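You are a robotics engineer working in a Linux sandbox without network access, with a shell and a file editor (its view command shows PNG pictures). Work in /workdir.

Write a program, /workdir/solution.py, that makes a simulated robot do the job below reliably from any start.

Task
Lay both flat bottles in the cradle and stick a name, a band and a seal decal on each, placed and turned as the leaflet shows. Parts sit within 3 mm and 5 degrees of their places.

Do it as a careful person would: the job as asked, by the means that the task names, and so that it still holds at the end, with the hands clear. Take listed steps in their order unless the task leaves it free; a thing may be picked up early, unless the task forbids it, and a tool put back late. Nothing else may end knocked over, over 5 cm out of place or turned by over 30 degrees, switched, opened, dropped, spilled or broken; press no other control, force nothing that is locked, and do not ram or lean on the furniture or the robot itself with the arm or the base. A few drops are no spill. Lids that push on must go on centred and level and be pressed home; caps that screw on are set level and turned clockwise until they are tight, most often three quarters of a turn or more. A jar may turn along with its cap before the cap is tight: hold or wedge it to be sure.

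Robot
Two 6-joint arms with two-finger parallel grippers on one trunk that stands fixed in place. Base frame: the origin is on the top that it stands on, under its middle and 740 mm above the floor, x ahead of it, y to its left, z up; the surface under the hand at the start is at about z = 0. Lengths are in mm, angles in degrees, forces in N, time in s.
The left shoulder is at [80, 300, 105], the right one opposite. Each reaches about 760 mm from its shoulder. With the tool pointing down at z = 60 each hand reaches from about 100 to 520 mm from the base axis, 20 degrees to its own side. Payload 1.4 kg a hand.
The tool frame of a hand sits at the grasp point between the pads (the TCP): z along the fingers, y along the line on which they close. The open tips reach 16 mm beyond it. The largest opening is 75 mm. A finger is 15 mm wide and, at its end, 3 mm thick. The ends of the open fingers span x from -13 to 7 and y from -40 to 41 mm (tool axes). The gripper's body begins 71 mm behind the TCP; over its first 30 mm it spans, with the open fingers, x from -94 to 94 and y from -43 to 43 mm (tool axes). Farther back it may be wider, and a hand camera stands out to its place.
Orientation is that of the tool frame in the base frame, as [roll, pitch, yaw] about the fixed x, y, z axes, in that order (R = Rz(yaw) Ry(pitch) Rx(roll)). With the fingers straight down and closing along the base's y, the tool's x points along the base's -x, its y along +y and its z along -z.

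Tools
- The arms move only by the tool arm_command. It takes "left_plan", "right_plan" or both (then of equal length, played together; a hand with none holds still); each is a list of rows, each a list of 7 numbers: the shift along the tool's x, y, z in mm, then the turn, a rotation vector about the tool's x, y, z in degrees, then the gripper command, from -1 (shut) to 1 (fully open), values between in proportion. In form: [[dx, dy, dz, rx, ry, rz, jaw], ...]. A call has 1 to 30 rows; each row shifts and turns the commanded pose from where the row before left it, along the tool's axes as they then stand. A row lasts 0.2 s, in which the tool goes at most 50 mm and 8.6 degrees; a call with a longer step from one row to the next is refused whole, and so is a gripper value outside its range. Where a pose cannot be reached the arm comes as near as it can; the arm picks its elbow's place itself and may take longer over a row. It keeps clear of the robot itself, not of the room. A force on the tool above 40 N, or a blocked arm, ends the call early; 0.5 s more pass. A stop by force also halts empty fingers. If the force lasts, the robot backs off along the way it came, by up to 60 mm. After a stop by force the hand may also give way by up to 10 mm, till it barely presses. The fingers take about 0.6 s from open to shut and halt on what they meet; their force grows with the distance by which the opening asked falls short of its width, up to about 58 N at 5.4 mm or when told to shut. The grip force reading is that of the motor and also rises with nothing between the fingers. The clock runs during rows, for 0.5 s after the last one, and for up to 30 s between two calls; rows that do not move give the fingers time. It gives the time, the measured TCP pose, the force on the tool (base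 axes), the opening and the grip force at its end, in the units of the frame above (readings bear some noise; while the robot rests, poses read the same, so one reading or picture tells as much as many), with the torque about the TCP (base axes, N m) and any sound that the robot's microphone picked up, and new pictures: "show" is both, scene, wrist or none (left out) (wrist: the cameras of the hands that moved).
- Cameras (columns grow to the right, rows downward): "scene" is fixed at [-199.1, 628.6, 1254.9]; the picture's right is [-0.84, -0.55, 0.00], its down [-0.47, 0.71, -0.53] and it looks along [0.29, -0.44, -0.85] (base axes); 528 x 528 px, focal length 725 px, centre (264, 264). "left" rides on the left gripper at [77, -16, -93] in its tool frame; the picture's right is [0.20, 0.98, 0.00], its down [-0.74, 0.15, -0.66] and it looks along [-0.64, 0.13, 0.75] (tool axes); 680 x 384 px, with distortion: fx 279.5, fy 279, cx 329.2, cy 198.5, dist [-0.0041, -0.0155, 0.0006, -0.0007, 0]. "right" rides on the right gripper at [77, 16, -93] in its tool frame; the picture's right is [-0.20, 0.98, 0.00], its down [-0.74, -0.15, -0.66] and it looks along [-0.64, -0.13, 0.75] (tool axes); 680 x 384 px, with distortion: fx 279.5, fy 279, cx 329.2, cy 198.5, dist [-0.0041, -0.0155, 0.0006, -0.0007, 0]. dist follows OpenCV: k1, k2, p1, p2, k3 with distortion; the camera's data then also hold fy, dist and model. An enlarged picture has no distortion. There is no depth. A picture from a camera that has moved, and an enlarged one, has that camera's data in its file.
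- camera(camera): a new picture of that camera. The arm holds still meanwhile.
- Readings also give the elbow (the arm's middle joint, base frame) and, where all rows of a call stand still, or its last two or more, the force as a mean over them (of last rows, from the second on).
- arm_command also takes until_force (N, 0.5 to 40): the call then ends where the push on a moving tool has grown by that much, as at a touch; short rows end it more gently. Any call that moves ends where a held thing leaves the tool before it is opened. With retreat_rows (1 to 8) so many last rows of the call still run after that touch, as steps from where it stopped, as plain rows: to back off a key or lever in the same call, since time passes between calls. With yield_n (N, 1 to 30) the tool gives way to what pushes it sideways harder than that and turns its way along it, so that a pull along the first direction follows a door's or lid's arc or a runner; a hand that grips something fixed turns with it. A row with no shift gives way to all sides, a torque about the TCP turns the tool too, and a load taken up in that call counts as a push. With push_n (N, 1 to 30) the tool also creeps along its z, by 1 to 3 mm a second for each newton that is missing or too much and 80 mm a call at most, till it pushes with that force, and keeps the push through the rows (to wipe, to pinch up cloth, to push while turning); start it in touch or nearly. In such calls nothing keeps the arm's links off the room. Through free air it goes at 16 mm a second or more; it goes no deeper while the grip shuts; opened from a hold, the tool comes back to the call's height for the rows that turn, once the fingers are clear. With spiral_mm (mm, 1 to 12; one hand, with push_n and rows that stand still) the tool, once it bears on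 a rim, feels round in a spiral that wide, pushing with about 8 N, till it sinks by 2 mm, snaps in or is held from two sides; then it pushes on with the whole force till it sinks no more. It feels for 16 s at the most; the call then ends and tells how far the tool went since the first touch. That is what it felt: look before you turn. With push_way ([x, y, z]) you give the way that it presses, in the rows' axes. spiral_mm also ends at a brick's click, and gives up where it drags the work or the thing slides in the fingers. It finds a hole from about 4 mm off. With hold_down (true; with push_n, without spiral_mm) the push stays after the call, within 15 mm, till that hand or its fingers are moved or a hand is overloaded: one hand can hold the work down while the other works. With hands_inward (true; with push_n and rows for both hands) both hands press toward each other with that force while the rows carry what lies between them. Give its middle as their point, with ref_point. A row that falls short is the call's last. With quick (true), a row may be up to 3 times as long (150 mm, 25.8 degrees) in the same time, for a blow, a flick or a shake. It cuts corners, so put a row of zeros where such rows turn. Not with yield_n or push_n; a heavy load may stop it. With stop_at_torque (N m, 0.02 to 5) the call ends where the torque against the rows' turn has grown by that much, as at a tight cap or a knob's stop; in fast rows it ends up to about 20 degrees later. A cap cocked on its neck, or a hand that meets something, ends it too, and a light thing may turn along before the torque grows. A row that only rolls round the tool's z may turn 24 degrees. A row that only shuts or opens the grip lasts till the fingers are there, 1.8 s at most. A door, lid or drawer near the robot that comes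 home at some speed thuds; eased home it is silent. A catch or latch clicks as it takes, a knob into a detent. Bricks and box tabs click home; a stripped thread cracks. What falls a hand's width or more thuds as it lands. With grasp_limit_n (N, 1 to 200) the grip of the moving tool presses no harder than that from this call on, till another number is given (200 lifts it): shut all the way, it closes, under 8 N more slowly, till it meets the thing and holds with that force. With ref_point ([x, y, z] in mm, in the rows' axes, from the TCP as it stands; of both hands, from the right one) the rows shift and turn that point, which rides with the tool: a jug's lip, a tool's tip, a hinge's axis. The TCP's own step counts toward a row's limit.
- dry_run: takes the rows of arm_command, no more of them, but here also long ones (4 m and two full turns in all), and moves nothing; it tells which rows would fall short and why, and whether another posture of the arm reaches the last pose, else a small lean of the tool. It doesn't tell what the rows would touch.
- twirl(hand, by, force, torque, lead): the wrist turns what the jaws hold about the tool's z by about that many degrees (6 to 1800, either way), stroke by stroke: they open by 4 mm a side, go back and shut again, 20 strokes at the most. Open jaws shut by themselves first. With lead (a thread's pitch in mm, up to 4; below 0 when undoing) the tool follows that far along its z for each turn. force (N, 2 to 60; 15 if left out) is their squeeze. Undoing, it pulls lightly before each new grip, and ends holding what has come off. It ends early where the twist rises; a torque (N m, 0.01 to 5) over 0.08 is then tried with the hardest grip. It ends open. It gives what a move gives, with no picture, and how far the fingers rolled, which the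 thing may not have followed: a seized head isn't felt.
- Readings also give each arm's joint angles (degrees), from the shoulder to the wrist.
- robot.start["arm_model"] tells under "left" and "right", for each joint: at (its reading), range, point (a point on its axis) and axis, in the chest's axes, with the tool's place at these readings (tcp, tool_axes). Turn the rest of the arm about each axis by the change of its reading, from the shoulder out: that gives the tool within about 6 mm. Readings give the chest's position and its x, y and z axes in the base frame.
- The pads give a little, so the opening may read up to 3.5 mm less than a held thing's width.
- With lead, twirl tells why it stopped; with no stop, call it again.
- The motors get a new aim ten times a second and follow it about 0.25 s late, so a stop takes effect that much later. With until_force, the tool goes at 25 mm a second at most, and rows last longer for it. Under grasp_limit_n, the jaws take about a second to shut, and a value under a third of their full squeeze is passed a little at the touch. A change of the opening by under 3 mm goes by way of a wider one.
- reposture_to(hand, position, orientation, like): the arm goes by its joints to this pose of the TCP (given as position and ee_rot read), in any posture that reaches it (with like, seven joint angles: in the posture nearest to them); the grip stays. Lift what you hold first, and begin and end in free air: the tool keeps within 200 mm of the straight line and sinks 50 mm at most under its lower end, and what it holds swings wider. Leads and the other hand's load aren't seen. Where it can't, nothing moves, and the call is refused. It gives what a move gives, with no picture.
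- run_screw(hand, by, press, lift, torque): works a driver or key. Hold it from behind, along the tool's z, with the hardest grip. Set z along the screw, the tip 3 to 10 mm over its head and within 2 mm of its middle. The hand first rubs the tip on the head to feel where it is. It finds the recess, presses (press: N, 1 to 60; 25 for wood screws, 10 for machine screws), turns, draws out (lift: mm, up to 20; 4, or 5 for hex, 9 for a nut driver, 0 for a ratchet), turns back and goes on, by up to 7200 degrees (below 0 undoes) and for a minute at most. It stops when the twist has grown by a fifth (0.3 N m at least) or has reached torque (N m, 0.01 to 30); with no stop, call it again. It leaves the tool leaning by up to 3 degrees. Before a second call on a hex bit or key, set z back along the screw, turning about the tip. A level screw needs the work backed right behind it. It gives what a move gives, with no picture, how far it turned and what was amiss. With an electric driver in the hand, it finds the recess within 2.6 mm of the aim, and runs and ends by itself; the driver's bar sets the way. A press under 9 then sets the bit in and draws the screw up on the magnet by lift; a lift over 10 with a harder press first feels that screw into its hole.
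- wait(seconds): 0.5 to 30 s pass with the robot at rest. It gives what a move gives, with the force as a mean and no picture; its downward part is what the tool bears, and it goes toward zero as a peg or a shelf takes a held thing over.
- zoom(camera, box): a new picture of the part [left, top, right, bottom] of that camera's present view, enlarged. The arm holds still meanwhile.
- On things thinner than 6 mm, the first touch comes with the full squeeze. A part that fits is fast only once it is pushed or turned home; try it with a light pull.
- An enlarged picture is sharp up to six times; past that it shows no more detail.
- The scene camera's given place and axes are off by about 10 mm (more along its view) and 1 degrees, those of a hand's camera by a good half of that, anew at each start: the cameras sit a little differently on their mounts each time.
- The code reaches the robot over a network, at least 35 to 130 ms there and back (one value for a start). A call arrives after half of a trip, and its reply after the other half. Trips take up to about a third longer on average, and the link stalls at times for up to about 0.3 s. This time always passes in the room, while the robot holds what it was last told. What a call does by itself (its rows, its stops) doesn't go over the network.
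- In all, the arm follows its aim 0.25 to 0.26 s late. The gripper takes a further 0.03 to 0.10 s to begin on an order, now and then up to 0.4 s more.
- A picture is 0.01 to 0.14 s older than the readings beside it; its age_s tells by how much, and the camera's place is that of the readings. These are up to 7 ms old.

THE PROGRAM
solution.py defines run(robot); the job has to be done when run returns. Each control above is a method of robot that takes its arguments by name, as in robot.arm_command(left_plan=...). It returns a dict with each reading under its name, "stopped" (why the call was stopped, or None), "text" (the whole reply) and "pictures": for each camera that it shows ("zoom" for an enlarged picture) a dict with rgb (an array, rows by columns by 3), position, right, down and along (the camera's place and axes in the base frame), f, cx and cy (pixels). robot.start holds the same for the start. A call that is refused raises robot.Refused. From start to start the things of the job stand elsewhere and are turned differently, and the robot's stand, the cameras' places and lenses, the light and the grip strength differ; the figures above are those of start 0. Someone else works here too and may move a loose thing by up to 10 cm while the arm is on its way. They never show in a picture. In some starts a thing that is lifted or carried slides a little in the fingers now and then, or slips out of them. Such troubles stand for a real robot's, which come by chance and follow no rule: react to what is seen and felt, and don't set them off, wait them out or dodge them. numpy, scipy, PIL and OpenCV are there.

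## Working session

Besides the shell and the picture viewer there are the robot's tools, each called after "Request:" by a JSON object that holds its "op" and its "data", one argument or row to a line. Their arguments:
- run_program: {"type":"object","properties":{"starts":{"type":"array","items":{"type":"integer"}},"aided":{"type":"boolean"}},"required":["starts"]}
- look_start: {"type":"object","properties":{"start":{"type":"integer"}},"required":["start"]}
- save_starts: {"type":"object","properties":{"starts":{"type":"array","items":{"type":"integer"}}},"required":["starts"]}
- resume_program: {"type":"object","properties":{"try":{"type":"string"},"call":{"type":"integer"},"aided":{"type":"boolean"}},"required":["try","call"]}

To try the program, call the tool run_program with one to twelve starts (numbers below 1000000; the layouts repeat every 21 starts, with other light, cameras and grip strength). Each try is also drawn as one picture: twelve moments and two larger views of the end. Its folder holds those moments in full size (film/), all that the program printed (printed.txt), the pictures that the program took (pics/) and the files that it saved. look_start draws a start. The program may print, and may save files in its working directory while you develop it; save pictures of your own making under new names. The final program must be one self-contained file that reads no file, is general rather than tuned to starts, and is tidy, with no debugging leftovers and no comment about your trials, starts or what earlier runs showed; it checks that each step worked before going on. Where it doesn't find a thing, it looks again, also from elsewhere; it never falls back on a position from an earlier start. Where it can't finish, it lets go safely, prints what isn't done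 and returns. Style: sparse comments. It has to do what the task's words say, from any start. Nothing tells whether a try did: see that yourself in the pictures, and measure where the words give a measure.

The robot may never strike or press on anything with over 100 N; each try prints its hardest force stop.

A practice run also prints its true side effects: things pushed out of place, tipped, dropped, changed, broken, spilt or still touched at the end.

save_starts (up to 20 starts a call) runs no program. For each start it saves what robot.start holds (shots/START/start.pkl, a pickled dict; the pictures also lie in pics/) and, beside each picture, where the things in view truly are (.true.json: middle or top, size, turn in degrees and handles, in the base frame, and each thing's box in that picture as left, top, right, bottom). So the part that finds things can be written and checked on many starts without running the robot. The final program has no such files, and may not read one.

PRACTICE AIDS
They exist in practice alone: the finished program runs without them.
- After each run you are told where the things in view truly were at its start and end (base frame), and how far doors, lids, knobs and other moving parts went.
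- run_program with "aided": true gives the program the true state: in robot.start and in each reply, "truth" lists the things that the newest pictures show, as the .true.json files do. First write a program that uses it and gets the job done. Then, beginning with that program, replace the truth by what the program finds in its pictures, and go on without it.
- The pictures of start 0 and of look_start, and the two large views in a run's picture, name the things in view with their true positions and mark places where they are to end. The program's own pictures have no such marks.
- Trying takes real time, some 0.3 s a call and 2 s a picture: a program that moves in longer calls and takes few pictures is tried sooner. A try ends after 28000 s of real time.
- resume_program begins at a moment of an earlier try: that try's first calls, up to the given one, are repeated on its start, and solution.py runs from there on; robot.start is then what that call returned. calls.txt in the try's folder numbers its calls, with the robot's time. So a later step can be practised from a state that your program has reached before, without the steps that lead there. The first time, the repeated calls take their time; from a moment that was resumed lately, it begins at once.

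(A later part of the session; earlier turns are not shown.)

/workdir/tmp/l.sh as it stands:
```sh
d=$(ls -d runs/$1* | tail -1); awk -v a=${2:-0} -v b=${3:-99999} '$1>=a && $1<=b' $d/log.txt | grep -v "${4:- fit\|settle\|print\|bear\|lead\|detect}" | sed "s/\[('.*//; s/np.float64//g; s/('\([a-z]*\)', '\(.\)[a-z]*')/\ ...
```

View /workdir/tmp/a.png

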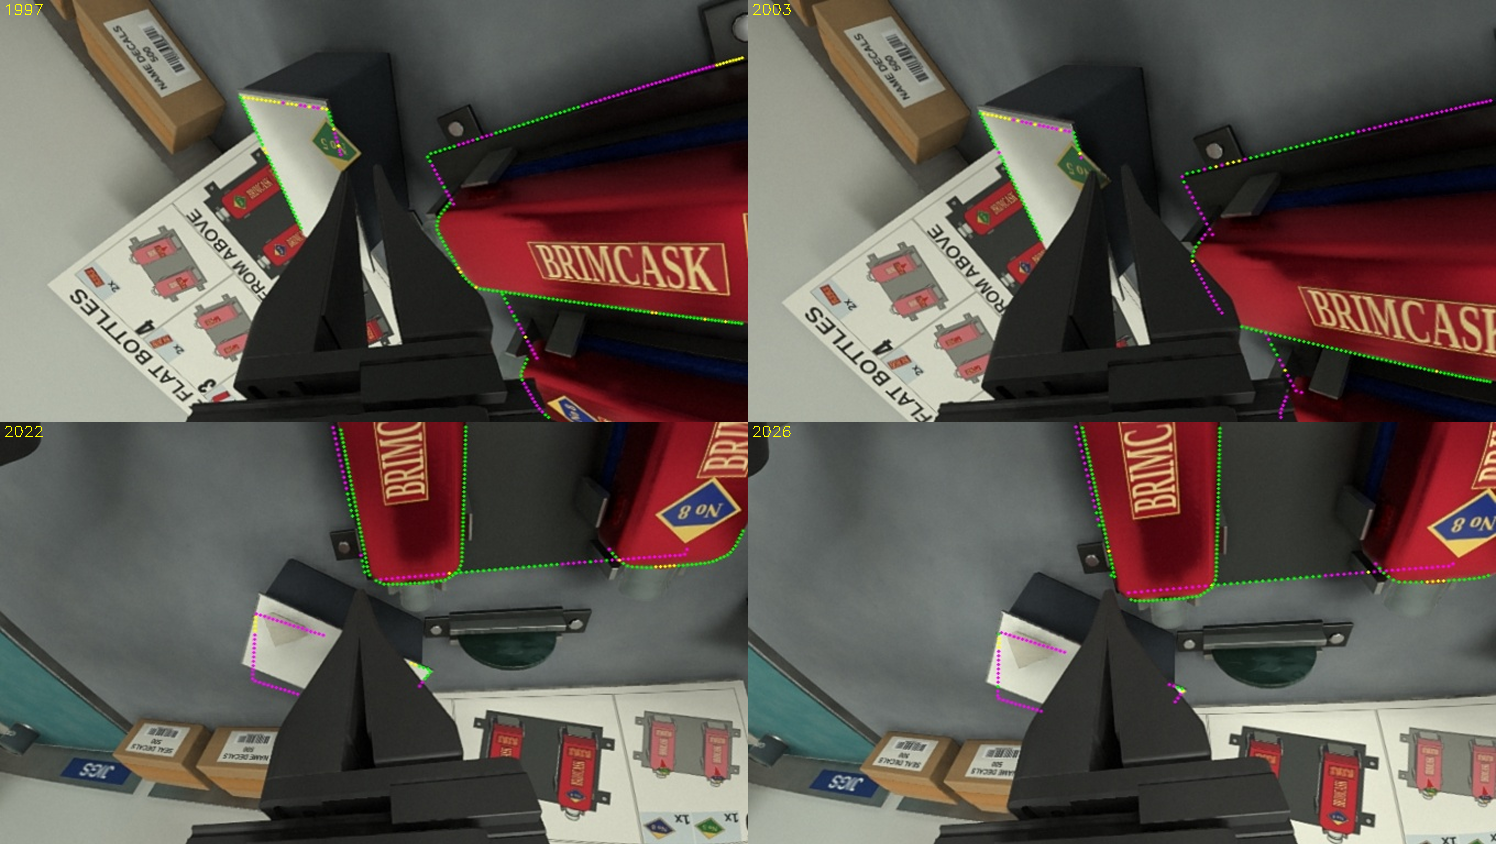

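```bash
cd /workdir; for r in 061_start8 061_start11; do grep "stopped\|lead\|nudge\|better\|effort\|conveyed\|astray\|detect\|TROUBLE" runs/$r/log.txt | awk '$1>138' | sed "s/np.float64//g; s/  */ /g; s/'decal feed', //g" | cut -c1-175 | grep -v "lead" ; cat runs/$r/printed.txt; done
```

```text
140 effort left 74.27982097711745 [279.28 192.75 11.33]
140 better place 23.580115976702828 Hold(hand='left', end=1, tilt=55) (array([290. , 242.75]), -12.0)
165 conveyed [283.11 238.72 -13.92] [([282.0, 240.0, 38.0], -104.0, 1), ([156.0, -208.0, 38.0], -89.0, 0)]
169 effort left 26.50156772071219 [283.64 239.97 -13.02]
169 better place -3.4984322792878118 None False
171 effort right inf [ 164.56 -209.81 1.57]
171 nudge right [ 26. -65.] 27 -2.907868446674989 [ 173.42 -179.21] 20.963493155425464
189 conveyed [ 168.62 -181.07 21.58] [([157.0, -199.0, 38.0], -84.0, 0), ([282.0, 240.0, 38.0], -104.0, 0)]
192 detect ('feeder', 'right') [ 165. -201. 5.] 0.0 256 281 [ 164.6 -199.76 7.14]
194 effort right inf [ 165.22 -199.87 7.05]
194 nudge right [ 7. -65.] 27 5.594936657371065 [ 172.67 -168.81] 18.96739919970343
209 conveyed [ 173.5 -174.55 19.03] [([157.0, -173.0, 38.0], -77.0, 0), ([282.0, 240.0, 38.0], -104.0, 0)]
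212 effort right inf [ 164.95 -173.22 14.01]
212 nudge right [ 7. -65.] 29 17.753310494090826 [ 167.59 -157.44] 19.971973240870373
227 conveyed [ 176.39 -149.94 18.66] [([156.0, -152.0, 38.0], -70.0, 0), ([282.0, 240.0, 38.0], -104.0, 0)]
230 effort right inf [ 165.27 -153.04 20.72]
230 better place 77.23278545411671 Hold(hand='right', end=-1, tilt=65) (array([ 290. , -203.04]), 24.000000000000004)
258 conveyed [ 284.81 -203.93 24.96] [([275.0, -204.0, 38.0], -66.0, 0), ([282.0, 240.0, 38.0], -104.0, 0)]
262 effort right 71.9387738499836 [ 285.05 -203.35 25.29]
262 better place 41.938773849983605 None False
721 astray ('feeder', 'left') 0.9611973662924426
742 conveyed [292.2 205.35 11.36] [([289.0, 205.0, 38.0], -80.0, 0), ([275.0, -204.0, 38.0], -66.0, 0)]
746 astray ('feeder', 'left') 0.3644427477902352
768 conveyed [285.06 196.92 11.37] [([282.0, 196.0, 38.0], -80.0, 1), ([275.0, -204.0, 38.0], -66.0, 0)]
772 astray ('feeder', 'left') 0.11421293677362493
774 astray ('feeder', 'right') 2.405290012268979
798 stopped: 2 (row 2: the arm would meet the robot's body; short by 5.0 mm and 0.0 degrees) right joints allow a turn abou
799 conveyed [ 195.87 -200.65 11.96] [([188.0, -201.0, 39.0], -80.0, 1), ([283.0, 196.0, 38.0], -80.0, 0)]
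801 stopped: stopped in row 1 (right hand): the arm was blocked (hand on something outside); the commanded pose is now the measured one
Trouble with the left band: it didn't get onto the bottle
Trouble with the right feeder: the feeder doesn't slide
["the right feeder isn't back in its place", "the left band isn't in its place", "the left seal isn't in its place"]
142 effort left 46.45004336246973 [283.13 284.77 16.37]
142 better place 11.194371496804905 Hold(hand='left', end=1, tilt=55) (array([310. , 284.77]), 0.0)
164 conveyed [304.75 285.4 -1.16] [([311.0, 287.0, 38.0], -91.0, 1), ([194.0, -183.0, 38.0], -99.0, 0)]
168 effort left 7.08 [304.42 285.24 -1. ]
168 better place -22.92 None False
170 effort right inf [ 184.64 -183.09 -9.61]
170 nudge right [ 26. -65.] 23.852818766242564 -3.0296438306574274 [ 193.16 -169.56] 0.08584993537376294
187 conveyed [ 201.1 -176.1 -0.14] [([194.0, -183.0, 38.0], -99.0, 0), ([311.0, 287.0, 38.0], -91.0, 0)]
190 effort right inf [ 186.15 -182.61 -9.16]
190 nudge right [ 26. -65.] 23.35739884961599 -3.481345820986917 [ 194.56 -169.02] 0.5330387019351537
205 conveyed [ 205.46 -175.38 -0.13] [([194.0, -183.0, 38.0], -99.0, 0), ([311.0, 287.0, 38.0], -91.0, 0)]
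208 effort right inf [ 188.84 -181.99 -8.28]
208 nudge right [ 26. -65.] 25.321222566699035 -1.4576614609583203 [ 197.04 -168.27] 1.4123476874018306
223 conveyed [ 206.98 -173.72 0.54] [([194.0, -182.0, 38.0], -99.0, 0), ([311.0, 287.0, 38.0], -91.0, 0)]
226 effort right inf [ 189.87 -181.14 -8.2 ]
226 nudge right [ 26. -65.] 24.133806160400283 -2.6973940308464037 [ 198.05 -167.41] 1.4983906284683377
241 conveyed [ 208.39 -173.29 0.9 ] [([194.0, -182.0, 38.0], -99.0, 0), ([311.0, 287.0, 38.0], -91.0, 0)]
244 effort right inf [ 191.85 -180.08 -8.04]
244 nudge right [ 26. -65.] 24.01441593531628 -2.9128671928383056 [ 199.99 -166.33] 1.6520383461809403
260 conveyed [ 210.38 -172.03 0.77] [([194.0, -182.0, 38.0], -99.0, 0), ([311.0, 287.0, 38.0], -91.0, 0)]
263 effort right inf [ 199.09 -180.11 -7.77]
263 nudge right [ 26. -65.] 29 3.2946309404699434 [ 207.17 -166.31] 1.9262530754782439
278 conveyed [ 212.04 -168.59 1.7 ] [([194.0, -181.0, 38.0], -99.0, 0), ([311.0, 287.0, 38.0], -91.0, 0)]
281 detect ('feeder', 'right') [ 192. -180. -10.] 0.0 212 321 [ 192.35 -179.26 -7.96]
283 effort right inf [ 192.31 -179.35 -7.92]
283 nudge right [ 26. -65.] 23.319829699833278 -3.6227639734474195 [ 200.42 -165.58] 1.7758051468202156
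298 conveyed [ 210.79 -172.16 1.2 ] [([194.0, -181.0, 38.0], -99.0, 0), ([311.0, 287.0, 38.0], -91.0, 0)]
301 effort right inf [ 193.73 -178.61 -7.54]
301 nudge left [-12. 65.] 23 -3.2066138232281816 [ 185.71 -192.44] 2.1530280427621475
319 conveyed [ 186.83 -175.89 2.67] [([194.0, -182.0, 38.0], -98.0, 0), ([311.0, 287.0, 38.0], -91.0, 0)]
373 stopped: 23 (row 23: the arm can't take that pose from this posture; short by 12.0 mm and 3.0 degrees) right_position: 
373 TROUBLE ('name', 'left') the left arm was stopped on its way
406 effort right inf [ 189.56 -177.62 -5.6 ]
406 nudge right [39.5 50. ] 23 -2.6677774705662145 [ 175.37 -170.27] 7.216988493072779
423 conveyed [ 164.69 -169.9 5.98] [([172.0, -194.0, 38.0], -85.0, 0), ([311.0, 287.0, 38.0], -91.0, 0)]
426 effort right inf [ 167.7 -151.88 5.96]
426 nudge right [39.5 50. ] 3.1120213264469214 3.885272637350681 [ 154.23 -160.52] 12.81436364296793
429 detect ('feeder', 'right') [ 171. -192. 5.] 0.0 196 226 [ 171.74 -192.57 5.87]
429 TROUBLE ('name', 'right') the feeder has moved
436 effort right inf [ 171.86 -192.51 5.92]
436 nudge right [ 7. -65.] 27 6.46731738867588 [ 179.92 -161.6 ] 17.84014273615235
455 conveyed [ 183.3 -164.31 18.05] [([176.0, -165.0, 38.0], -76.0, 0), ([311.0, 287.0, 38.0], -91.0, 0)]
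458 effort right inf [ 175.11 -163.67 14.78]
458 better place 47.809510894448294 Hold(hand='right', end=-1, tilt=55) (array([ 290. , -238.67]), -36.0)
486 conveyed [ 288.7 -240.14 -35.88] [([288.0, -245.0, 38.0], -128.0, 0), ([311.0, 287.0, 38.0], -91.0, 0)]
490 effort right 30.4500975445918 [ 289.16 -241.07 -36.31]
490 better place 0.45009754459179874 None False
490 TROUBLE ('name', 'right') no hand can carry it there
871 astray ('feeder', 'left') 0.5204696213485477
896 conveyed [283.23 293.31 17.46] [([294.0, 290.0, 38.0], -73.0, 0), ([288.0, -245.0, 38.0], -128.0, 0)]
900 astray ('feeder', 'left') 0.1745561403196209
903 astray ('feeder', 'right') 2.3833050190276843
927 conveyed [ 202.88 -184.74 0.88] [([204.0, -187.0, 38.0], -90.0, 0), ([294.0, 290.0, 38.0], -73.0, 0)]
931 astray ('feeder', 'right') 0.3547561042832646
373 TROUBLE ('name', 'left') the left arm was stopped on its way
429 TROUBLE ('name', 'right') the feeder has moved
490 TROUBLE ('name', 'right') no hand can carry it there
Trouble with the right name: it didn't get onto the bottle
["the right name isn't in its place"]
```

```bash
cd /workdir; grep "lead\|nudge" runs/061_start11/log.txt | awk '$1>140 && $1<300' | sed "s/np.float64//g; s/  */ /g" | cut -c1-130 | head -50
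```

```text
156 lead [13.6 0.4 3. 0. -0. -5.5] [ 0.1 -0.9 0.3 -0.6 -0.5 0.1] [0.2, 1.1, 0.2]
157 lead [ 6.3 -2.5 3.2 -1. -0.1 -1.2] [ 1.2 0.6 -0.6 0.6 -1.2 -0.1] [-6.9, 4.4, -0.6]
158 lead [16.9 -3.3 3.2 -1.3 -0. -5.1] [ 1.5 0.9 -1. 1.2 -2.5 0.3] [-5.8, 5.0, -0.8]
159 lead [ 5.5 -4.5 3.2 -1.1 -0. 0.5] [ 2.2 1.2 -0.1 1.5 -3.7 1.4] [-7.3, 9.9, 1.6]
160 lead [17.2 -4.4 2.6 -1.2 -0.2 -4.5] [ 2.4 1.2 -0. 1.4 -5.2 2.3] [-7.4, 10.5, 1.9]
161 lead [ 7.6 0.1 2.1 -0.3 -1.4 -0.8] [ 2.9 1.9 -0.3 1.5 -5.9 1.6] [-7.8, 11.7, 2.5]
162 lead [ 3.5 1.4 2.3 -0.2 -0.6 1. ] [ 2.4 1.5 -0.5 1.3 -6.6 2.2] [-8.3, 9.8, 1.8]
163 lead [ 3.1 1.1 2.1 -0.1 -0.7 1. ] [ 2. 1.1 -0.5 0.9 -7.2 2.7] [-5.9, 7.6, 1.9]
170 nudge right [ 26. -65.] 23.852818766242564 -3.0296438306574274 [ 193.16 -169.56] 0.08584993537376294
179 lead [12.7 16.2 0.4 -0.3 0.1 5.2] [ 0.3 -0.8 0.2 -0.4 -0.2 0.8] [0.4, 0.1, -0.2]
180 lead [-0.3 12.7 1.4 0.7 -0.2 5. ] [ 0.5 0.4 -0.4 -0.6 -0.9 0.3] [-0.9, -1.3, -0.6]
181 lead [ 1.7 13.9 2.4 1.4 1.3 5.7] [ 0.3 0.2 -0.2 1.5 -1.7 -0.8] [1.0, -3.5, -0.4]
182 lead [-4.7 7.2 0.4 1.3 1.2 0.6] [ 1.3 0.6 0.1 2.2 -2.6 -0.3] [0.6, -3.3, -1.1]
183 lead [-6.6 5. 0.3 1.4 1.4 -0.1] [ 1.3 0.6 0.7 3.2 -3.5 -0.1] [0.8, -8.1, 1.2]
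184 lead [-6. 4.8 0.4 1.3 1.3 -0.1] [ 1.3 0.6 1.2 4.2 -4.4 0.1] [2.5, -8.5, 1.4]
185 lead [-5.9 4.5 0.2 1.2 1.2 -0.1] [ 1.3 0.5 1.7 5.1 -5.2 0.2] [3.1, -11.2, 2.4]
190 nudge right [ 26. -65.] 23.35739884961599 -3.481345820986917 [ 194.56 -169.02] 0.5330387019351537
197 lead [12.1 15.6 -0.1 0. 0.1 5. ] [ 0.1 -0.5 0.4 -0.4 -0.3 0.4] [1.0, 0.5, 0.7]
198 lead [-0.7 12.8 3.5 1.1 0.2 4.4] [ 0.6 0.7 -0.6 0.2 -1.2 0.2] [-2.1, -2.6, 0.2]
199 lead [ 7.6 21.3 5.6 3.7 -0. 5.7] [ 1.1 0.7 -0.3 1.2 -4.6 -0.4] [-1.6, -5.8, -0.2]
200 lead [-8.4 3.9 -1.1 0.1 1.6 0.7] [ 1.3 0.4 0.2 2.4 -4.2 -0. ] [-0.9, -8.7, 0.3]
201 lead [-7.9 3.8 -1. 0.3 1.6 0.1] [ 1.8 -0. 0.9 3.5 -4.1 0.5] [0.2, -11.7, 2.6]
202 lead [-7.8 4.1 -0.9 0.9 1.5 -0.1] [ 1.8 -0.2 1.7 4.4 -4.5 0.7] [2.8, -12.9, 2.1]
203 lead [-7.5 4.1 -0.9 1.1 1.6 0.3] [ 1.8 0.1 2.2 5.5 -5.1 0.4] [3.4, -14.5, 5.6]
208 nudge right [ 26. -65.] 25.321222566699035 -1.4576614609583203 [ 197.04 -168.27] 1.4123476874018306
215 lead [11.5 16.2 -0.4 0.3 0.2 5. ] [ 0. -0.1 0.3 -0.7 -0.2 0.2] [-0.2, -1.2, -0.1]
216 lead [-0.9 12.7 4.5 1.2 0. 3.9] [ 0.4 0.5 -0.5 0.1 -1.3 0.1] [-1.8, -2.2, 0.3]
217 lead [ 8.6 21.1 5.4 3.7 -0.2 5.2] [ 0.8 0.5 -0.1 0.8 -4.8 -0.1] [-1.3, -7.8, 0.2]
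218 lead [-7.9 3.4 -1.5 0.3 1.9 0.7] [ 1. 0.8 0.2 2. -4.6 -0.1] [-2.6, -8.3, 1.8]
219 lead [-7.6 3.1 -1.5 0.2 1.7 0.4] [ 1.5 0.8 0.6 3.1 -4.3 0.2] [-0.6, -12.1, 2.7]
220 lead [-7.1 3. -1.2 0.3 1.4 0.2] [ 1.8 0.6 1.2 4. -4.2 0.4] [0.4, -10.4, 2.5]
221 lead [-6.8 3.1 -1.3 0.5 1.3 0.3] [ 2.1 0.5 1.7 4.8 -4.2 0.4] [2.9, -12.2, 3.1]
226 nudge right [ 26. -65.] 24.133806160400283 -2.6973940308464037 [ 198.05 -167.41] 1.4983906284683377
233 lead [12.4 16.2 0.8 0.1 -0.1 5.1] [ 0.3 0.5 0.4 -0.5 -0.4 0.1] [-1.1, -0.6, 1.7]
234 lead [ 1. 12.3 5.1 0.7 -0.8 3.8] [ 0.7 0.3 -0.4 -0.1 -1.4 0.5] [-1.2, -1.1, -0.3]
235 lead [ 7.8 21.4 6. 3.6 -0.1 5.3] [ 1.1 0. -0. 0.9 -4.8 0.2] [-1.3, -5.3, -0.4]
236 lead [-9.2 4. -1.8 0.2 2.1 1.2] [ 1.3 0.4 0.3 2.2 -4.4 0. ] [-0.6, -8.9, 0.3]
237 lead [-8.6 3.7 -1.8 0.4 2. 0.4] [ 1.9 0.5 0.8 3.4 -4.2 0.3] [0.3, -8.4, 0.4]
238 lead [-8.2 3.8 -1.4 1. 1.8 -0. ] [ 1.8 0.7 1.5 4.5 -4.7 0.4] [0.2, -13.3, 4.1]
239 lead [-7.7 3.7 -1.3 0.9 1.7 0. ] [ 1.8 0.8 2.2 5.5 -5.1 0.4] [3.1, -13.3, 5.5]
244 nudge right [ 26. -65.] 24.01441593531628 -2.9128671928383056 [ 199.99 -166.33] 1.6520383461809403
252 lead [12.3 15.9 -0.3 0.5 0.2 5.8] [ 0.1 -0.1 0.1 -0.4 -0.2 0.1] [-0.4, -1.2, 0.9]
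253 lead [ 0.9 12.5 3.8 0.9 -0.5 3.9] [ 0.7 0.4 -0.6 -0.3 -1.2 0.3] [0.3, -3.5, -0.1]
254 lead [ 6.2 21.7 4.9 3.8 0.3 5.3] [ 1. 0.4 -0. 0.7 -4.7 -0. ] [-2.3, -6.9, -0.3]
255 lead [-8.3 3.9 -0.7 0.3 2.5 0.6] [ 1.5 1. -0.1 2.5 -4.3 0.4] [-1.6, -11.2, 2.2]
256 lead [-8.1 4. -0.8 0.7 1.8 -0.1] [ 1.8 0.8 0.6 3.6 -4.6 0.8] [-0.2, -11.7, 2.3]
257 lead [-7.5 4.4 -0.4 1.1 1.3 -0. ] [ 1.7 0.5 1.4 4.6 -5.3 0.7] [2.3, -11.9, 1.8]
258 lead [-7.2 4.2 -0.4 1.1 1.3 -0.1] [ 1.7 0.3 2.1 5.4 -6. 0.7] [3.2, -11.3, 3.5]
263 nudge right [ 26. -65.] 29 3.2946309404699434 [ 207.17 -166.31] 1.9262530754782439
270 lead [12.6 15.4 0.2 -0. -0.4 5. ] [ 0. -0.5 0.3 -0.5 -0.2 0.2] [-0.3, -0.2, -0.3]
```

```bash
cd /workdir && wc -l dev/*.py && cat go.sh mk.sh tmp/whole.py tmp/common.py
```

```text
    90 dev/arm0.py
   207 dev/belief.py
   119 dev/bottles.py
    46 dev/cam.py
   307 dev/decals.py
   118 dev/devtools.py
   100 dev/edge.py
   139 dev/eyes.py
   229 dev/feeders.py
   109 dev/kin.py
    19 dev/layouts.py
     6 dev/load.py
   185 dev/move.py
   245 dev/plan.py
    72 dev/prints.py
   246 dev/rig1.py
   129 dev/room.py
   123 dev/scout.py
   118 dev/things.py
  2607 total
cd /workdir; sed 's/^def run(/def run0(/' tmp/exp0.py | cat tmp/common.py - > tmp/exp.py
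cat >> tmp/exp.py <<'F'
def run(robot):
    import traceback
    try: run0(robot)
    except Exception as e:
        print('EXC',repr(e)[:200],[(f.name,f.lineno) for f in traceback.extract_tb(e.__traceback__)][-4:])
F
sh mk.sh; python -c "import solution"
cd /workdir; for f in kin room cam edge things prints belief move eyes plan scout bottles feeders decals $EXTRA devtools; do cat dev/$f.py; done > solution.py; cat tmp/exp.py >> solution.py; python -m pyflakes solution.py 2>/dev/null | head
def run(robot):
    J=Labeller(Counter(robot))
    print(work(J))
    for h in SIDE: J.park(h)
class Dev(Labeller):
    def spy(self,tag,decal,h):
        v=self.shoot(h,apply(self.tool(h),[TIP+(i,j,k) for i in (-30,30) for j in (-25,25) for k in (-15,30)]))
        t=[x for x in truth(self,decal[0])]; p=self.tool(h)[:3,3]; t=min(t,key=lambda x:np.linalg.norm(np.array(x[1])-p)) if t else None
        keep('spy_'+tag,v.rgb); note('spy',tag,t and (np.array(t[1]).astype(int).tolist(),t[2],t[3]),'gap',self.opening(h),'tip',apply(self.tool(h),TIP).round(1),'F',self.reply[h+'_ft_force'])
def resume(robot,path):
    J=restore(Dev,robot,path)
    for h in SIDE:
        if h not in J.holding: J.cmd[h]=J.q(h); J.resync(h)
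    return J
def release(J,decal,P,press,gap=6):
    h,kind=P.hand,decal[0]; F=fold_frame(J.on_bottle(decal),kind)
    if press: J.bear(h,press); J.spy('pressed',decal,h)
    J.grip(h,gap); J.spy('open',decal,h); del J.holding[h]
    T=J.tool(h); z=apply(inv(F)@T,TIP)[2]
    T=shifted(T,*(F[:3,:3]@(-DECALS[kind].flap-4,0,max(0,6-z))))
    J.glide(h,[T],2); J.spy('off',decal,h)
    J.glide(h,[shifted(T,z=25)],5); J.update(J.shoot(h)); J.spy('end',decal,h); J.measure(h,decal,J.on_bottle(decal))
def attach(robot,path):
    J=restore(Dev,robot,path)
    for h in SIDE: J.cmd[h]=J.q(h); J.gap[h]=J.opening(h) if J.opening(h)>1 else 0
    J.adrift=set(); return J
def tr(J,decal,h):
    r=J.robot.zoom(camera=h,box=[250,150,420,246]); t=truth(J,decal[0]); p=J.tool(h)[:3,3]
    t=min(t,key=lambda x:np.linalg.norm(np.array(x[1])-p)) if t else None
    return t and (np.array(t[1]).astype(int).tolist(),t[2],t[3])
def creep(J,decal,h,d,n,tag=''):
    F=fold_frame(J.on_bottle(decal),decal[0])
    for k in range(n):
        T=shifted(forward(h,J.cmd[h]),*(F[:3,:3]@np.array(d,float))); q=inverse(h,T); J.send(h,[(q+J.cmd[h])/2,q,q,q])
        lag=F[:3,:3].T@tip_error(forward(h,J.q(h)),forward(h,J.cmd[h]))[:3]
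        note('creep',tag,'tip',apply(inv(F)@J.tool(h),TIP).round(1),'lag',lag.round(1),(J.cmd[h]-J.q(h)).round(1),'F',(F[:3,:3].T@J.reply[h+'_ft_force']).round(1),tr(J,decal,h))

def side_view(J,h,point,dirs,dist=120,margin=20):
    eye=OTHER[h]; mount=J.belief.mount(eye); rng=np.random.default_rng(2); opts=[]
    space=J.space(eye,other=J.body(h)+(0,0,0,22)); mask=finger_mask(J.lens[eye],mount,J.gap[eye],4)
    for _ in range(9000):
        d0=np.array(dirs[rng.integers(len(dirs))],float); d0/=np.linalg.norm(d0)
        d=d0+rng.normal(0,0.25,3); d/=np.linalg.norm(d); far=rng.uniform(0.9,1.8)
        x=np.cross(-d,(0,0,1)); x/=np.linalg.norm(x); D=np.c_[x,np.cross(-d,x),-d]
        R=D@rot('z',rng.uniform(0,360))@rot('x',rng.uniform(-28,10))@rot('y',rng.uniform(-35,35))
        C=pose(R,point+d*far*dist); q=inverse(eye,C@inv(mount))
        if joint_room(q)>4:
            uv=J.lens[eye].pixel(apply(inv(C),point+np.array([(i,j,k) for i in (-20,20) for j in (-10,10) for k in (0,20)])))
            if (J.lens[eye].inside(uv,10)&(sample(mask,uv)<0.5)).all(): opts.append((math.degrees(math.acos(d@d0))+20*far,C))
    for c,C in sorted(opts,key=lambda o:o[0]):
        q=J.belief.joints(eye,C@inv(mount))
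        if joint_room(q)>3 and space.clearance(q)>margin:
            note('side view',c,C[:3,3]-point); J.travel(eye,q,False); J.update(J.shoot(eye)); return
    note('no side view')
def side(J,tag,decal,h,a=34):
    v=J.shoot(OTHER[h],patch(J.on_bottle(decal)@pose(None,(-6,0,0)),a,12,6)); keep('side_'+tag,v.rgb)
    t=truth(J,decal[0]); p=J.tool(h)[:3,3]; t=min(t,key=lambda x:np.linalg.norm(np.array(x[1])-p)) if t else None
    F=fold_frame(J.on_bottle(decal),decal[0]); f=J.prints[decal].find(v,inv(J.belief.camera(v))@J.on_bottle(decal),held=True,reach=12)
    note('side',tag,t and (np.array(t[1]).astype(int).tolist(),t[2],t[3]),'gap',J.opening(h),'tip',apply(inv(F)@J.tool(h),TIP).round(1),'seen',round(f[0],2),f[1],round(f[2],1))
def step(J,decal,h,d,n,tag='',pic=True):
    F=fold_frame(J.on_bottle(decal),decal[0])
    for k in range(n):
        T=shifted(forward(h,J.cmd[h]),*(F[:3,:3]@np.array(d,float))); q=inverse(h,T); J.send(h,[(q+J.cmd[h])/2,q,q,q])
        if pic: side(J,'%s%d'%(tag,k),decal,h); note('      F',(F[:3,:3].T@J.reply[h+'_ft_force']).round(1))
def variant():
    n=int(open('/workdir/tmp/variant').read()); open('/workdir/tmp/variant','w').write(str(n+1)); note('VARIANT',n); return n
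```

```bash
cd /workdir && cat dev/kin.py dev/room.py dev/cam.py dev/edge.py
```

```text
import copy
import itertools
import math
from collections import namedtuple

import cv2
import numpy as np
from scipy.optimize import least_squares
from scipy.spatial.transform import Rotation

SIDE = {"left": 1, "right": -1}
OTHER = {"left": "right", "right": "left"}
LIMITS = np.array([[-148, 148], [-88, 118], [2, 175], [-88, 88], [2, 178], [-118, 118]], float)
WRIST_TO_TCP = np.array([44.0, 0.0, 166.3])


def rot(axis, deg):
    c, s = math.cos(math.radians(deg)), math.sin(math.radians(deg))
    if axis == "x":
        return np.array([[1, 0, 0], [0, c, -s], [0, s, c]])
    if axis == "y":
        return np.array([[c, 0, s], [0, 1, 0], [-s, 0, c]])
    return np.array([[c, -s, 0], [s, c, 0], [0, 0, 1]])


def pose(R=None, p=(0, 0, 0)):
    T = np.eye(4)
    if R is not None:
        T[:3, :3] = R
    T[:3, 3] = p
    return T


def flat_pose(x, y, yaw, z=0.0):
    return pose(rot("z", yaw), (x, y, z))


def inv(T):
    return pose(T[:3, :3].T, -T[:3, :3].T @ T[:3, 3])


def apply(T, pts):
    return np.asarray(pts, float) @ T[:3, :3].T + T[:3, 3]


def twist(v):
    """Pose from a shift (mm) and a rotation vector (degrees)."""
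    return pose(cv2.Rodrigues(np.radians(np.asarray(v[3:6], float)))[0], v[:3])


def untwist(T):
    return np.r_[T[:3, 3], np.degrees(Rotation.from_matrix(T[:3, :3]).as_rotvec())]


def yaw_of(T):
    return math.degrees(math.atan2(T[1, 0], T[0, 0]))


def wrap(deg):
    return (deg + 180.0) % 360.0 - 180.0


def between(A, B, share):
    """A place part of the way from one place on the table to another."""
    return flat_pose(*(A + (B - A) * share)[:2, 3], yaw_of(A) + share * wrap(yaw_of(B) - yaw_of(A)))


def apart(A, B):
    return float(np.linalg.norm((A - B)[:2, 3])), abs(wrap(yaw_of(A) - yaw_of(B)))


def link_frames(hand, q):
    """Frames after each joint, and the tool frame."""
    s = SIDE[hand]
    T1 = pose(rot("z", -s * q[0]), (60, 300 * s, 105))
    T2 = T1 @ pose(rot("y", q[1]), (20, 0, 0))
    T3 = T2 @ pose(rot("y", q[2]), (0, 0, 264))
    T4 = T3 @ pose(rot("y", q[3]), (-60, 0, 245))
    T5 = T4 @ pose(rot("x", s * (90 - q[4])), (0, 0, 74))
    T6 = T5 @ pose(rot("z", -s * q[5]))
    return [T1, T2, T3, T4, T5, T6, T6 @ pose(None, WRIST_TO_TCP)]


def forward(hand, q):
    return link_frames(hand, q)[-1]


def inverse(hand, T):
    """Joint angles with the elbow up, or None where the wrist is out of reach."""
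    s = SIDE[hand]
    w = T[:3, 3] - T[:3, :3] @ WRIST_TO_TCP - (60, 300 * s, 105)
    az = math.degrees(math.atan2(w[1], w[0]))
    M = rot("z", -az) @ T[:3, :3]
    side = math.degrees(math.asin(np.clip(-M[1, 2], -1, 1)))
    pitch = math.degrees(math.atan2(M[0, 2], M[2, 2]))
    pitch = (pitch + 30) % 360 - 30
    roll = math.degrees(math.atan2(M[1, 0], M[1, 1]))
    r = math.hypot(w[0], w[1]) - 20 - 74 * math.sin(math.radians(pitch))
    z = w[2] - 74 * math.cos(math.radians(pitch))
    a, b, d = 264.0, math.hypot(60, 245), math.hypot(r, z)
    if not abs(a - b) + 1 < d < a + b - 1:
        return None
    q2 = math.degrees(math.atan2(r, z) - math.acos((a * a + d * d - b * b) / (2 * a * d)))
    q3 = math.degrees(math.acos((d * d - a * a - b * b) / (2 * a * b)) + math.atan2(60, 245))
    return np.array([-s * az, q2, q3, pitch - q2 - q3, 90 - s * side, -s * roll])


def joint_room(q):
    return -99.0 if q is None else float(min((q - LIMITS[:, 0]).min(), (LIMITS[:, 1] - q).min()))


# ---------------------------------------------------------------- clearance and paths

LINK_BALLS = [  # frame index, centre, radius
    (0, (0, 0, -65), 45), (0, (12, 0, -5), 50),
    (1, (0, 0, 55), 38), (1, (0, 0, 100), 34), (1, (0, 0, 145), 34), (1, (0, 0, 190), 36), (1, (0, 0, 230), 42),
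    (2, (0, 0, 0), 48), (2, (-45, 0, 45), 42), (2, (-60, 0, 95), 30), (2, (-60, 0, 140), 28),
    (2, (-60, 0, 185), 30), (3, (0, 0, 0), 42), (3, (-35, 0, 40), 26), (3, (-58, 0, 74), 34),
    (3, (-82, 0, 74), 33), (5, (0, 0, 0), 34), (5, (0, 0, 32), 31), (5, (0, 0, 60), 31),
]
BODY_BALLS = [((x, y, -80), 15) for x in (-78, -52, -27, -3) for y in (-30, 0, 30)] + [
    ((-78, 0, -103), 16), ((5, 0, -120), 9), ((30, -6, -114), 9), ((55, -12, -108), 11), ((82, -17, -100), 19)]
BLADE_BALLS = [((1, 1.5, 11), 6), ((-1, 2, 1), 8), ((-3, 3, -11), 10), ((-3, 5, -26), 10), ((-18, 5, -26), 10),
               ((-3, 8, -43), 11), ((-28, 8, -43), 13), ((-3, 10, -60), 12), ((-28, 10, -60), 13),
               ((-52, 10, -58), 13), ((-75, 10, -64), 11)]
MAST = np.array([(0, 0, 10, 52), (0, 0, 55, 42)] + [(-0.36 * (z - 70), 0, z, 27) for z in range(90, 560, 30)], float)
N_LINK = len(LINK_BALLS)
N_TIP = 10  # the last balls are the ends of the two fingers
_link_frame = np.array([b[0] for b in LINK_BALLS])
_link_point = np.array([b[1] for b in LINK_BALLS], float)


def hand_balls(hand, gap):
    blades = [(c[0], s * (c[1] + gap / 2), c[2], r) for c, r in BLADE_BALLS[::-1] for s in (1, -1)]
    return np.array([(c[0], c[1] * SIDE[hand], c[2], r) for c, r in BODY_BALLS] + blades, float)


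def arm_balls(hand, q, tool):
    F = np.array(link_frames(hand, q))
    G = F[_link_frame]
    links = np.einsum("nij,nj->ni", G[:, :3, :3], _link_point) + G[:, :3, 3]
    return np.c_[np.r_[links, apply(F[-1], tool[:, :3])], np.r_[[b[2] for b in LINK_BALLS], tool[:, 3]]]


def ball_gaps(a, b):
    d = np.sqrt(((a[:, None, :3] - b[None, :, :3]) ** 2).sum(2))
    return (d - a[:, 3:] - b[:, 3]).min(1)


class Space:
    """Free space of one arm among boxes (pose, half sizes), the mast, the table and the other arm."""

    def __init__(self, hand, boxes, other, tool, base=np.eye(4), bias=np.zeros(6)):
        self.hand, self.tool, self.base, self.bias = hand, tool, base, bias
        self.into = np.array([inv(T) for T, _ in boxes])
        self.half = np.array([h for _, h in boxes], float)
        self.fixed = np.r_[MAST, other]

    def distance(self, p):
        out = np.abs(p @ self.into[:, :3, :3].transpose(0, 2, 1) + self.into[:, None, :3, 3]) - self.half[:, None]
        d = np.linalg.norm(np.maximum(out, 0), axis=2) + np.minimum(out.max(2), 0)
        return np.minimum(d.min(0), p[:, 2])

    def room_gaps(self, q):
        b = arm_balls(self.hand, q + self.bias, self.tool)[2:]
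        return self.distance(apply(self.base, b[:, :3])) - b[:, 3]

    def robot_gaps(self, q):
        b = arm_balls(self.hand, q, self.tool)
        gaps = ball_gaps(b[2:], self.fixed)
        gaps[11:] = np.minimum(gaps[11:], ball_gaps(b[13:], b[:7]))
        gaps[N_LINK - 2:] = np.minimum(gaps[N_LINK - 2:], ball_gaps(b[N_LINK:], b[7:11]))
        return gaps

    def clearance(self, q, tips=True):
        if joint_room(q) < 1.5:
            return -99.0
        room = self.room_gaps(q)
        return float(min(room.min() if tips else room[:-N_TIP].min(), self.robot_gaps(q).min() - 4))

    def line_free(self, a, b, need):
        n = int(np.abs((b - a) * (1, 1, 1, 0.7, 0.5, 0.4)).max() / 1.6) + 1
        order = sorted(range(1, n + 1), key=lambda k: -(k & -k))
        return all(self.clearance(a + (b - a) * k / n) >= need(a + (b - a) * k / n) for k in order)

    def path(self, start, goal, margin=18.0):
        """Joint path by two growing trees; the margin is relaxed close to tight ends."""
        ends = [(q, min(self.clearance(q), margin) - 1.5) for q in (start, goal)]

        def need(q):
            return min([margin] + [c + 0.8 * max(np.abs(q - e).max() - 3, 0) for e, c in ends])

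        if self.line_free(start, goal, need):
            return [start, goal]
        rng = np.random.default_rng(1)
        low = np.maximum(np.minimum(start, goal) - (35, 45, 35, 50, 40, 50), LIMITS[:, 0] + 4)
        high = np.minimum(np.maximum(start, goal) + (35, 15, 25, 25, 40, 50), LIMITS[:, 1] - 4)
        trees = [([start], [-1]), ([goal], [-1])]

        def grow(tree, target, reach):
            nodes, parents = tree
            i = int(np.argmin(np.linalg.norm(np.array(nodes) - target, axis=1)))
            step = target - nodes[i]
            new = nodes[i] + step * min(1.0, reach / (np.linalg.norm(step) + 1e-9))
            if not self.line_free(nodes[i], new, need):
                return False
            nodes.append(new)
            parents.append(i)
            return True

        def chain(tree):
            i, out = len(tree[0]) - 1, []
            while i >= 0:
                out.append(tree[0][i])
                i = tree[1][i]
            return out

        for k in range(900):
            a, b = trees[k % 2], trees[1 - k % 2]
            if grow(a, rng.uniform(low, high), rng.choice((12, 30, 60))) and grow(b, a[0][-1], 1e3):
                way = chain(trees[0])[::-1] + chain(trees[1])[1:]
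                break
        else:
            return None
        for _ in range(25):
            if len(way) < 3:
                break
            i, j = sorted(rng.choice(len(way) - 1, 2, replace=False))
            a, b = (way[n] + (way[n + 1] - way[n]) * rng.choice((0, rng.random(), 1)) for n in (i, j))
            if self.line_free(a, b, need):
                way = way[:i + 1] + [a, b] + way[j + 1:]
                way = [q for n, q in enumerate(way) if n == 0 or np.abs(q - way[n - 1]).max() > 1e-6]
        return way


def box(T, low, high):
    low, high = np.array(low, float), np.array(high, float)
    return T @ pose(None, (low + high) / 2), (high - low) / 2


# ---------------------------------------------------------------- pictures

class View:
    """A picture with its lens; `told` is the camera's pose as the robot reports it."""

    def __init__(self, pic, stance=None):
        self.rgb = np.asarray(pic["rgb"])
        self.f = np.array([pic["f"], pic.get("fy", pic["f"])], float)
        self.c = np.array([pic["cx"], pic["cy"]], float) - 0.5
        self.dist = np.array(pic["dist"], float) if pic.get("dist") is not None else np.zeros(5)
        u, _, vt = np.linalg.svd(np.c_[pic["right"], pic["down"], pic["along"]])
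        self.told = pose(u @ vt, pic["position"])
        self.size = np.array(self.rgb.shape[1::-1])
        self.stance, self.maps = stance, {}
        self.mask, self.screens, self.balls = np.zeros(self.rgb.shape[:2], np.float32), [], MAST

    def pixel(self, P):
        """Pixels of points given in the camera's frame."""
        xy = P[..., :2] / np.maximum(P[..., 2:], 1e-3)
        if self.dist.any():
            k1, k2, p1, p2, k3 = self.dist
            x, y = xy[..., 0], xy[..., 1]
            r2 = np.minimum(x * x + y * y, 2.6)
            k = 1 + r2 * (k1 + r2 * (k2 + r2 * k3))
            xy = np.stack([x * k + 2 * p1 * x * y + p2 * (r2 + 2 * x * x),
                           y * k + p1 * (r2 + 2 * y * y) + 2 * p2 * x * y], -1)
        return xy * self.f + self.c

    def rays(self, uv):
        K = np.array([[self.f[0], 0, self.c[0]], [0, self.f[1], self.c[1]], [0, 0, 1]])
        xy = cv2.undistortPoints(np.asarray(uv, float).reshape(-1, 1, 2), K, self.dist).reshape(-1, 2)
        return np.c_[xy, np.ones(len(xy))]

    def inside(self, uv, edge=1):
        return ((uv >= edge) & (uv <= self.size - 1 - edge)).all(-1)


def sample(img, uv):
    uv = np.asarray(uv, np.float32)
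    flat = uv.reshape(-1, 2)
    pad = 1000 - len(flat) % 1000
    grid = np.pad(flat, ((0, pad), (0, 0))).reshape(-1, 1000, 2)
    out = cv2.remap(img, grid, None, cv2.INTER_LINEAR, borderMode=cv2.BORDER_REPLICATE)
    return out.reshape(-1, *img.shape[2:])[:len(flat)].reshape(*uv.shape[:-1], *img.shape[2:])


def colour_map(view, name):
    """A picture in which things of the named colour are high."""
    if name not in view.maps:
        r, g, b = np.moveaxis(view.rgb.astype(np.float32), 2, 0)
        view.maps[name] = cv2.GaussianBlur({
            "blue": lambda: b - 0.5 * (r + g),
            "red": lambda: 150 * (r - 0.5 * (g + b)) / (r + 60),
            "warm": lambda: r - b,
            "gold": lambda: np.minimum(r, g) - b,
            "white": lambda: np.minimum(np.minimum(r, g), b),
            "dark": lambda: -(r + g + b) / 3,
        }[name](), (0, 0), 0.6)
    return view.maps[name]


def colour_slope(view, name, blur):
    """Gradient of a colour map, scaled so that a step edge gives its height."""
    if (name, blur) not in view.maps:
        smooth = cv2.GaussianBlur(colour_map(view, name), (0, 0), blur)
        view.maps[name, blur] = np.dstack(np.gradient(smooth)[::-1]) * np.float32(2.5 * blur + 1)
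    return view.maps[name, blur]


def block(x0, x1, y0, y1, z0, z1=None):
    zs = (z0,) if z1 is None else (z0, z1)
    return np.array([(x, y, z) for z in zs for x, y in ((x0, y0), (x1, y0), (x1, y1), (x0, y1))], float)


def outline(view, T, corners, spacing=4.0):
    """Points on the silhouette of a convex solid, with their outward normals in the picture."""
    P, none = apply(T, corners), (np.zeros((0, 3)), np.zeros((0, 2)))
    if P[:, 2].min() < 8:
        return none
    xy = P[:, :2] / P[:, 2:]
    i = cv2.convexHull(xy.astype(np.float32), returnPoints=False).ravel()
    j = np.roll(i, -1)
    run = np.r_[0, np.cumsum(np.linalg.norm(xy[j] - xy[i], axis=1) * view.f[0])]
    at = np.arange(spacing / 2, run[-1], max(spacing, run[-1] / 400))
    if len(at) < 3:
        return none
    k = np.searchsorted(run, at) - 1
    i, j, s = i[k], j[k], (at - run[k]) / (run[k + 1] - run[k])
    t = (s * P[i, 2] / (s * P[i, 2] + (1 - s) * P[j, 2]))[:, None]
    Q = P[i] + (P[j] - P[i]) * t
    uv = view.pixel(Q)
    d = view.pixel(Q + (P[j] - P[i]) * 1e-3) - uv
    normal = np.c_[d[:, 1], -d[:, 0]] / (np.linalg.norm(d, axis=1)[:, None] + 1e-12)
    keep = view.inside(uv, 3) & ((Q[:, :2] ** 2).sum(1) < 2.4 * Q[:, 2] ** 2)
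    return (corners[i] + (corners[j] - corners[i]) * t)[keep], normal[keep]


def behind_boxes(Q, boxes):
    """Which points lie behind one of the boxes; all in the camera's frame."""
    out = np.zeros(len(Q), bool)
    for T, half in boxes:
        a, d = -T[:3, 3] @ T[:3, :3], Q @ T[:3, :3]
        d = np.where(np.abs(d) < 1e-9, 1e-9, d)
        t0, t1 = (-half - a) / d, (half - a) / d
        enter, leave = np.minimum(t0, t1).max(1), np.maximum(t0, t1).min(1)
        out |= (enter < leave) & (leave > 0) & (enter < 1 - 1.5 / np.linalg.norm(d, axis=1))
    return out


def behind_balls(Q, balls):
    t = np.clip(Q @ balls[:, :3].T / (Q ** 2).sum(1)[:, None], 0, 1)
    return (np.linalg.norm(Q[:, None] * t[..., None] - balls[:, :3], axis=2) < balls[:, 3]).any(1)


def find_edges(img, uv, normal, reach, least):
    """Offsets along the normals to where the picture falls most steeply, with how steeply."""
    steps = np.arange(-reach - 2, reach + 2.01, 0.5)
    along = np.c_[-normal[:, 1], normal[:, 0]]
    line = uv[:, None] + normal[:, None] * steps[None, :, None]
    profile = sum(sample(img, line + along[:, None] * k) for k in (-1, 0, 1)) / 3
    fall = (profile[:, :-4] - profile[:, 4:] + profile[:, 1:-3] - profile[:, 3:-1]) / 1.5
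    steps = steps[2:-2]
    peak = (fall[:, 1:-1] >= fall[:, :-2]) & (fall[:, 1:-1] >= fall[:, 2:])
    k = np.argmax(fall[:, 1:-1] * peak * np.exp(-0.7 * (steps[1:-1] / reach) ** 2), axis=1) + 1
    n = np.arange(len(uv))
    a, b, c = fall[n, k - 1], fall[n, k], fall[n, k + 1]
    offset = steps[k] + 0.25 * np.clip((a - c) / np.minimum(a - 2 * b + c, -1e-6), -1, 1)
    return offset, np.where(peak[n, k - 1] & (b > least), b, 0.0)


BLADE = np.array([(7, 0, 16), (7, 3, 16), (-6, 0, 16), (-6, 3, 16), (8, 0, -66), (8, 19, -66), (-60, 0, -50),
                  (-88, 0, -66), (-88, 19, -66)], float)


def finger_mask(view, mount, gap, pad=3.0):
    """Where the hand's own fingers and rail stand in its picture."""
    mask = np.zeros(view.rgb.shape[:2], np.uint8)
    parts = [(BLADE + (0, gap / 2, 0)) * (1, s, 1) for s in (1, -1)]
    for corners in parts + [block(-90, 10, -gap / 2 - 22, gap / 2 + 22, -80, -62)]:
        P = apply(inv(mount), corners)
        uv = P[:, :2] / np.maximum(P[:, 2:], 5) * view.f + view.c
        cv2.fillConvexPoly(mask, cv2.convexHull(np.clip(uv, -9000, 9000).astype(np.int32)), 1)
    size = 2 * int(pad * view.f[0] / 130) + 1
    return cv2.dilate(mask, np.ones((size, size), np.uint8)).astype(np.float32)
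```

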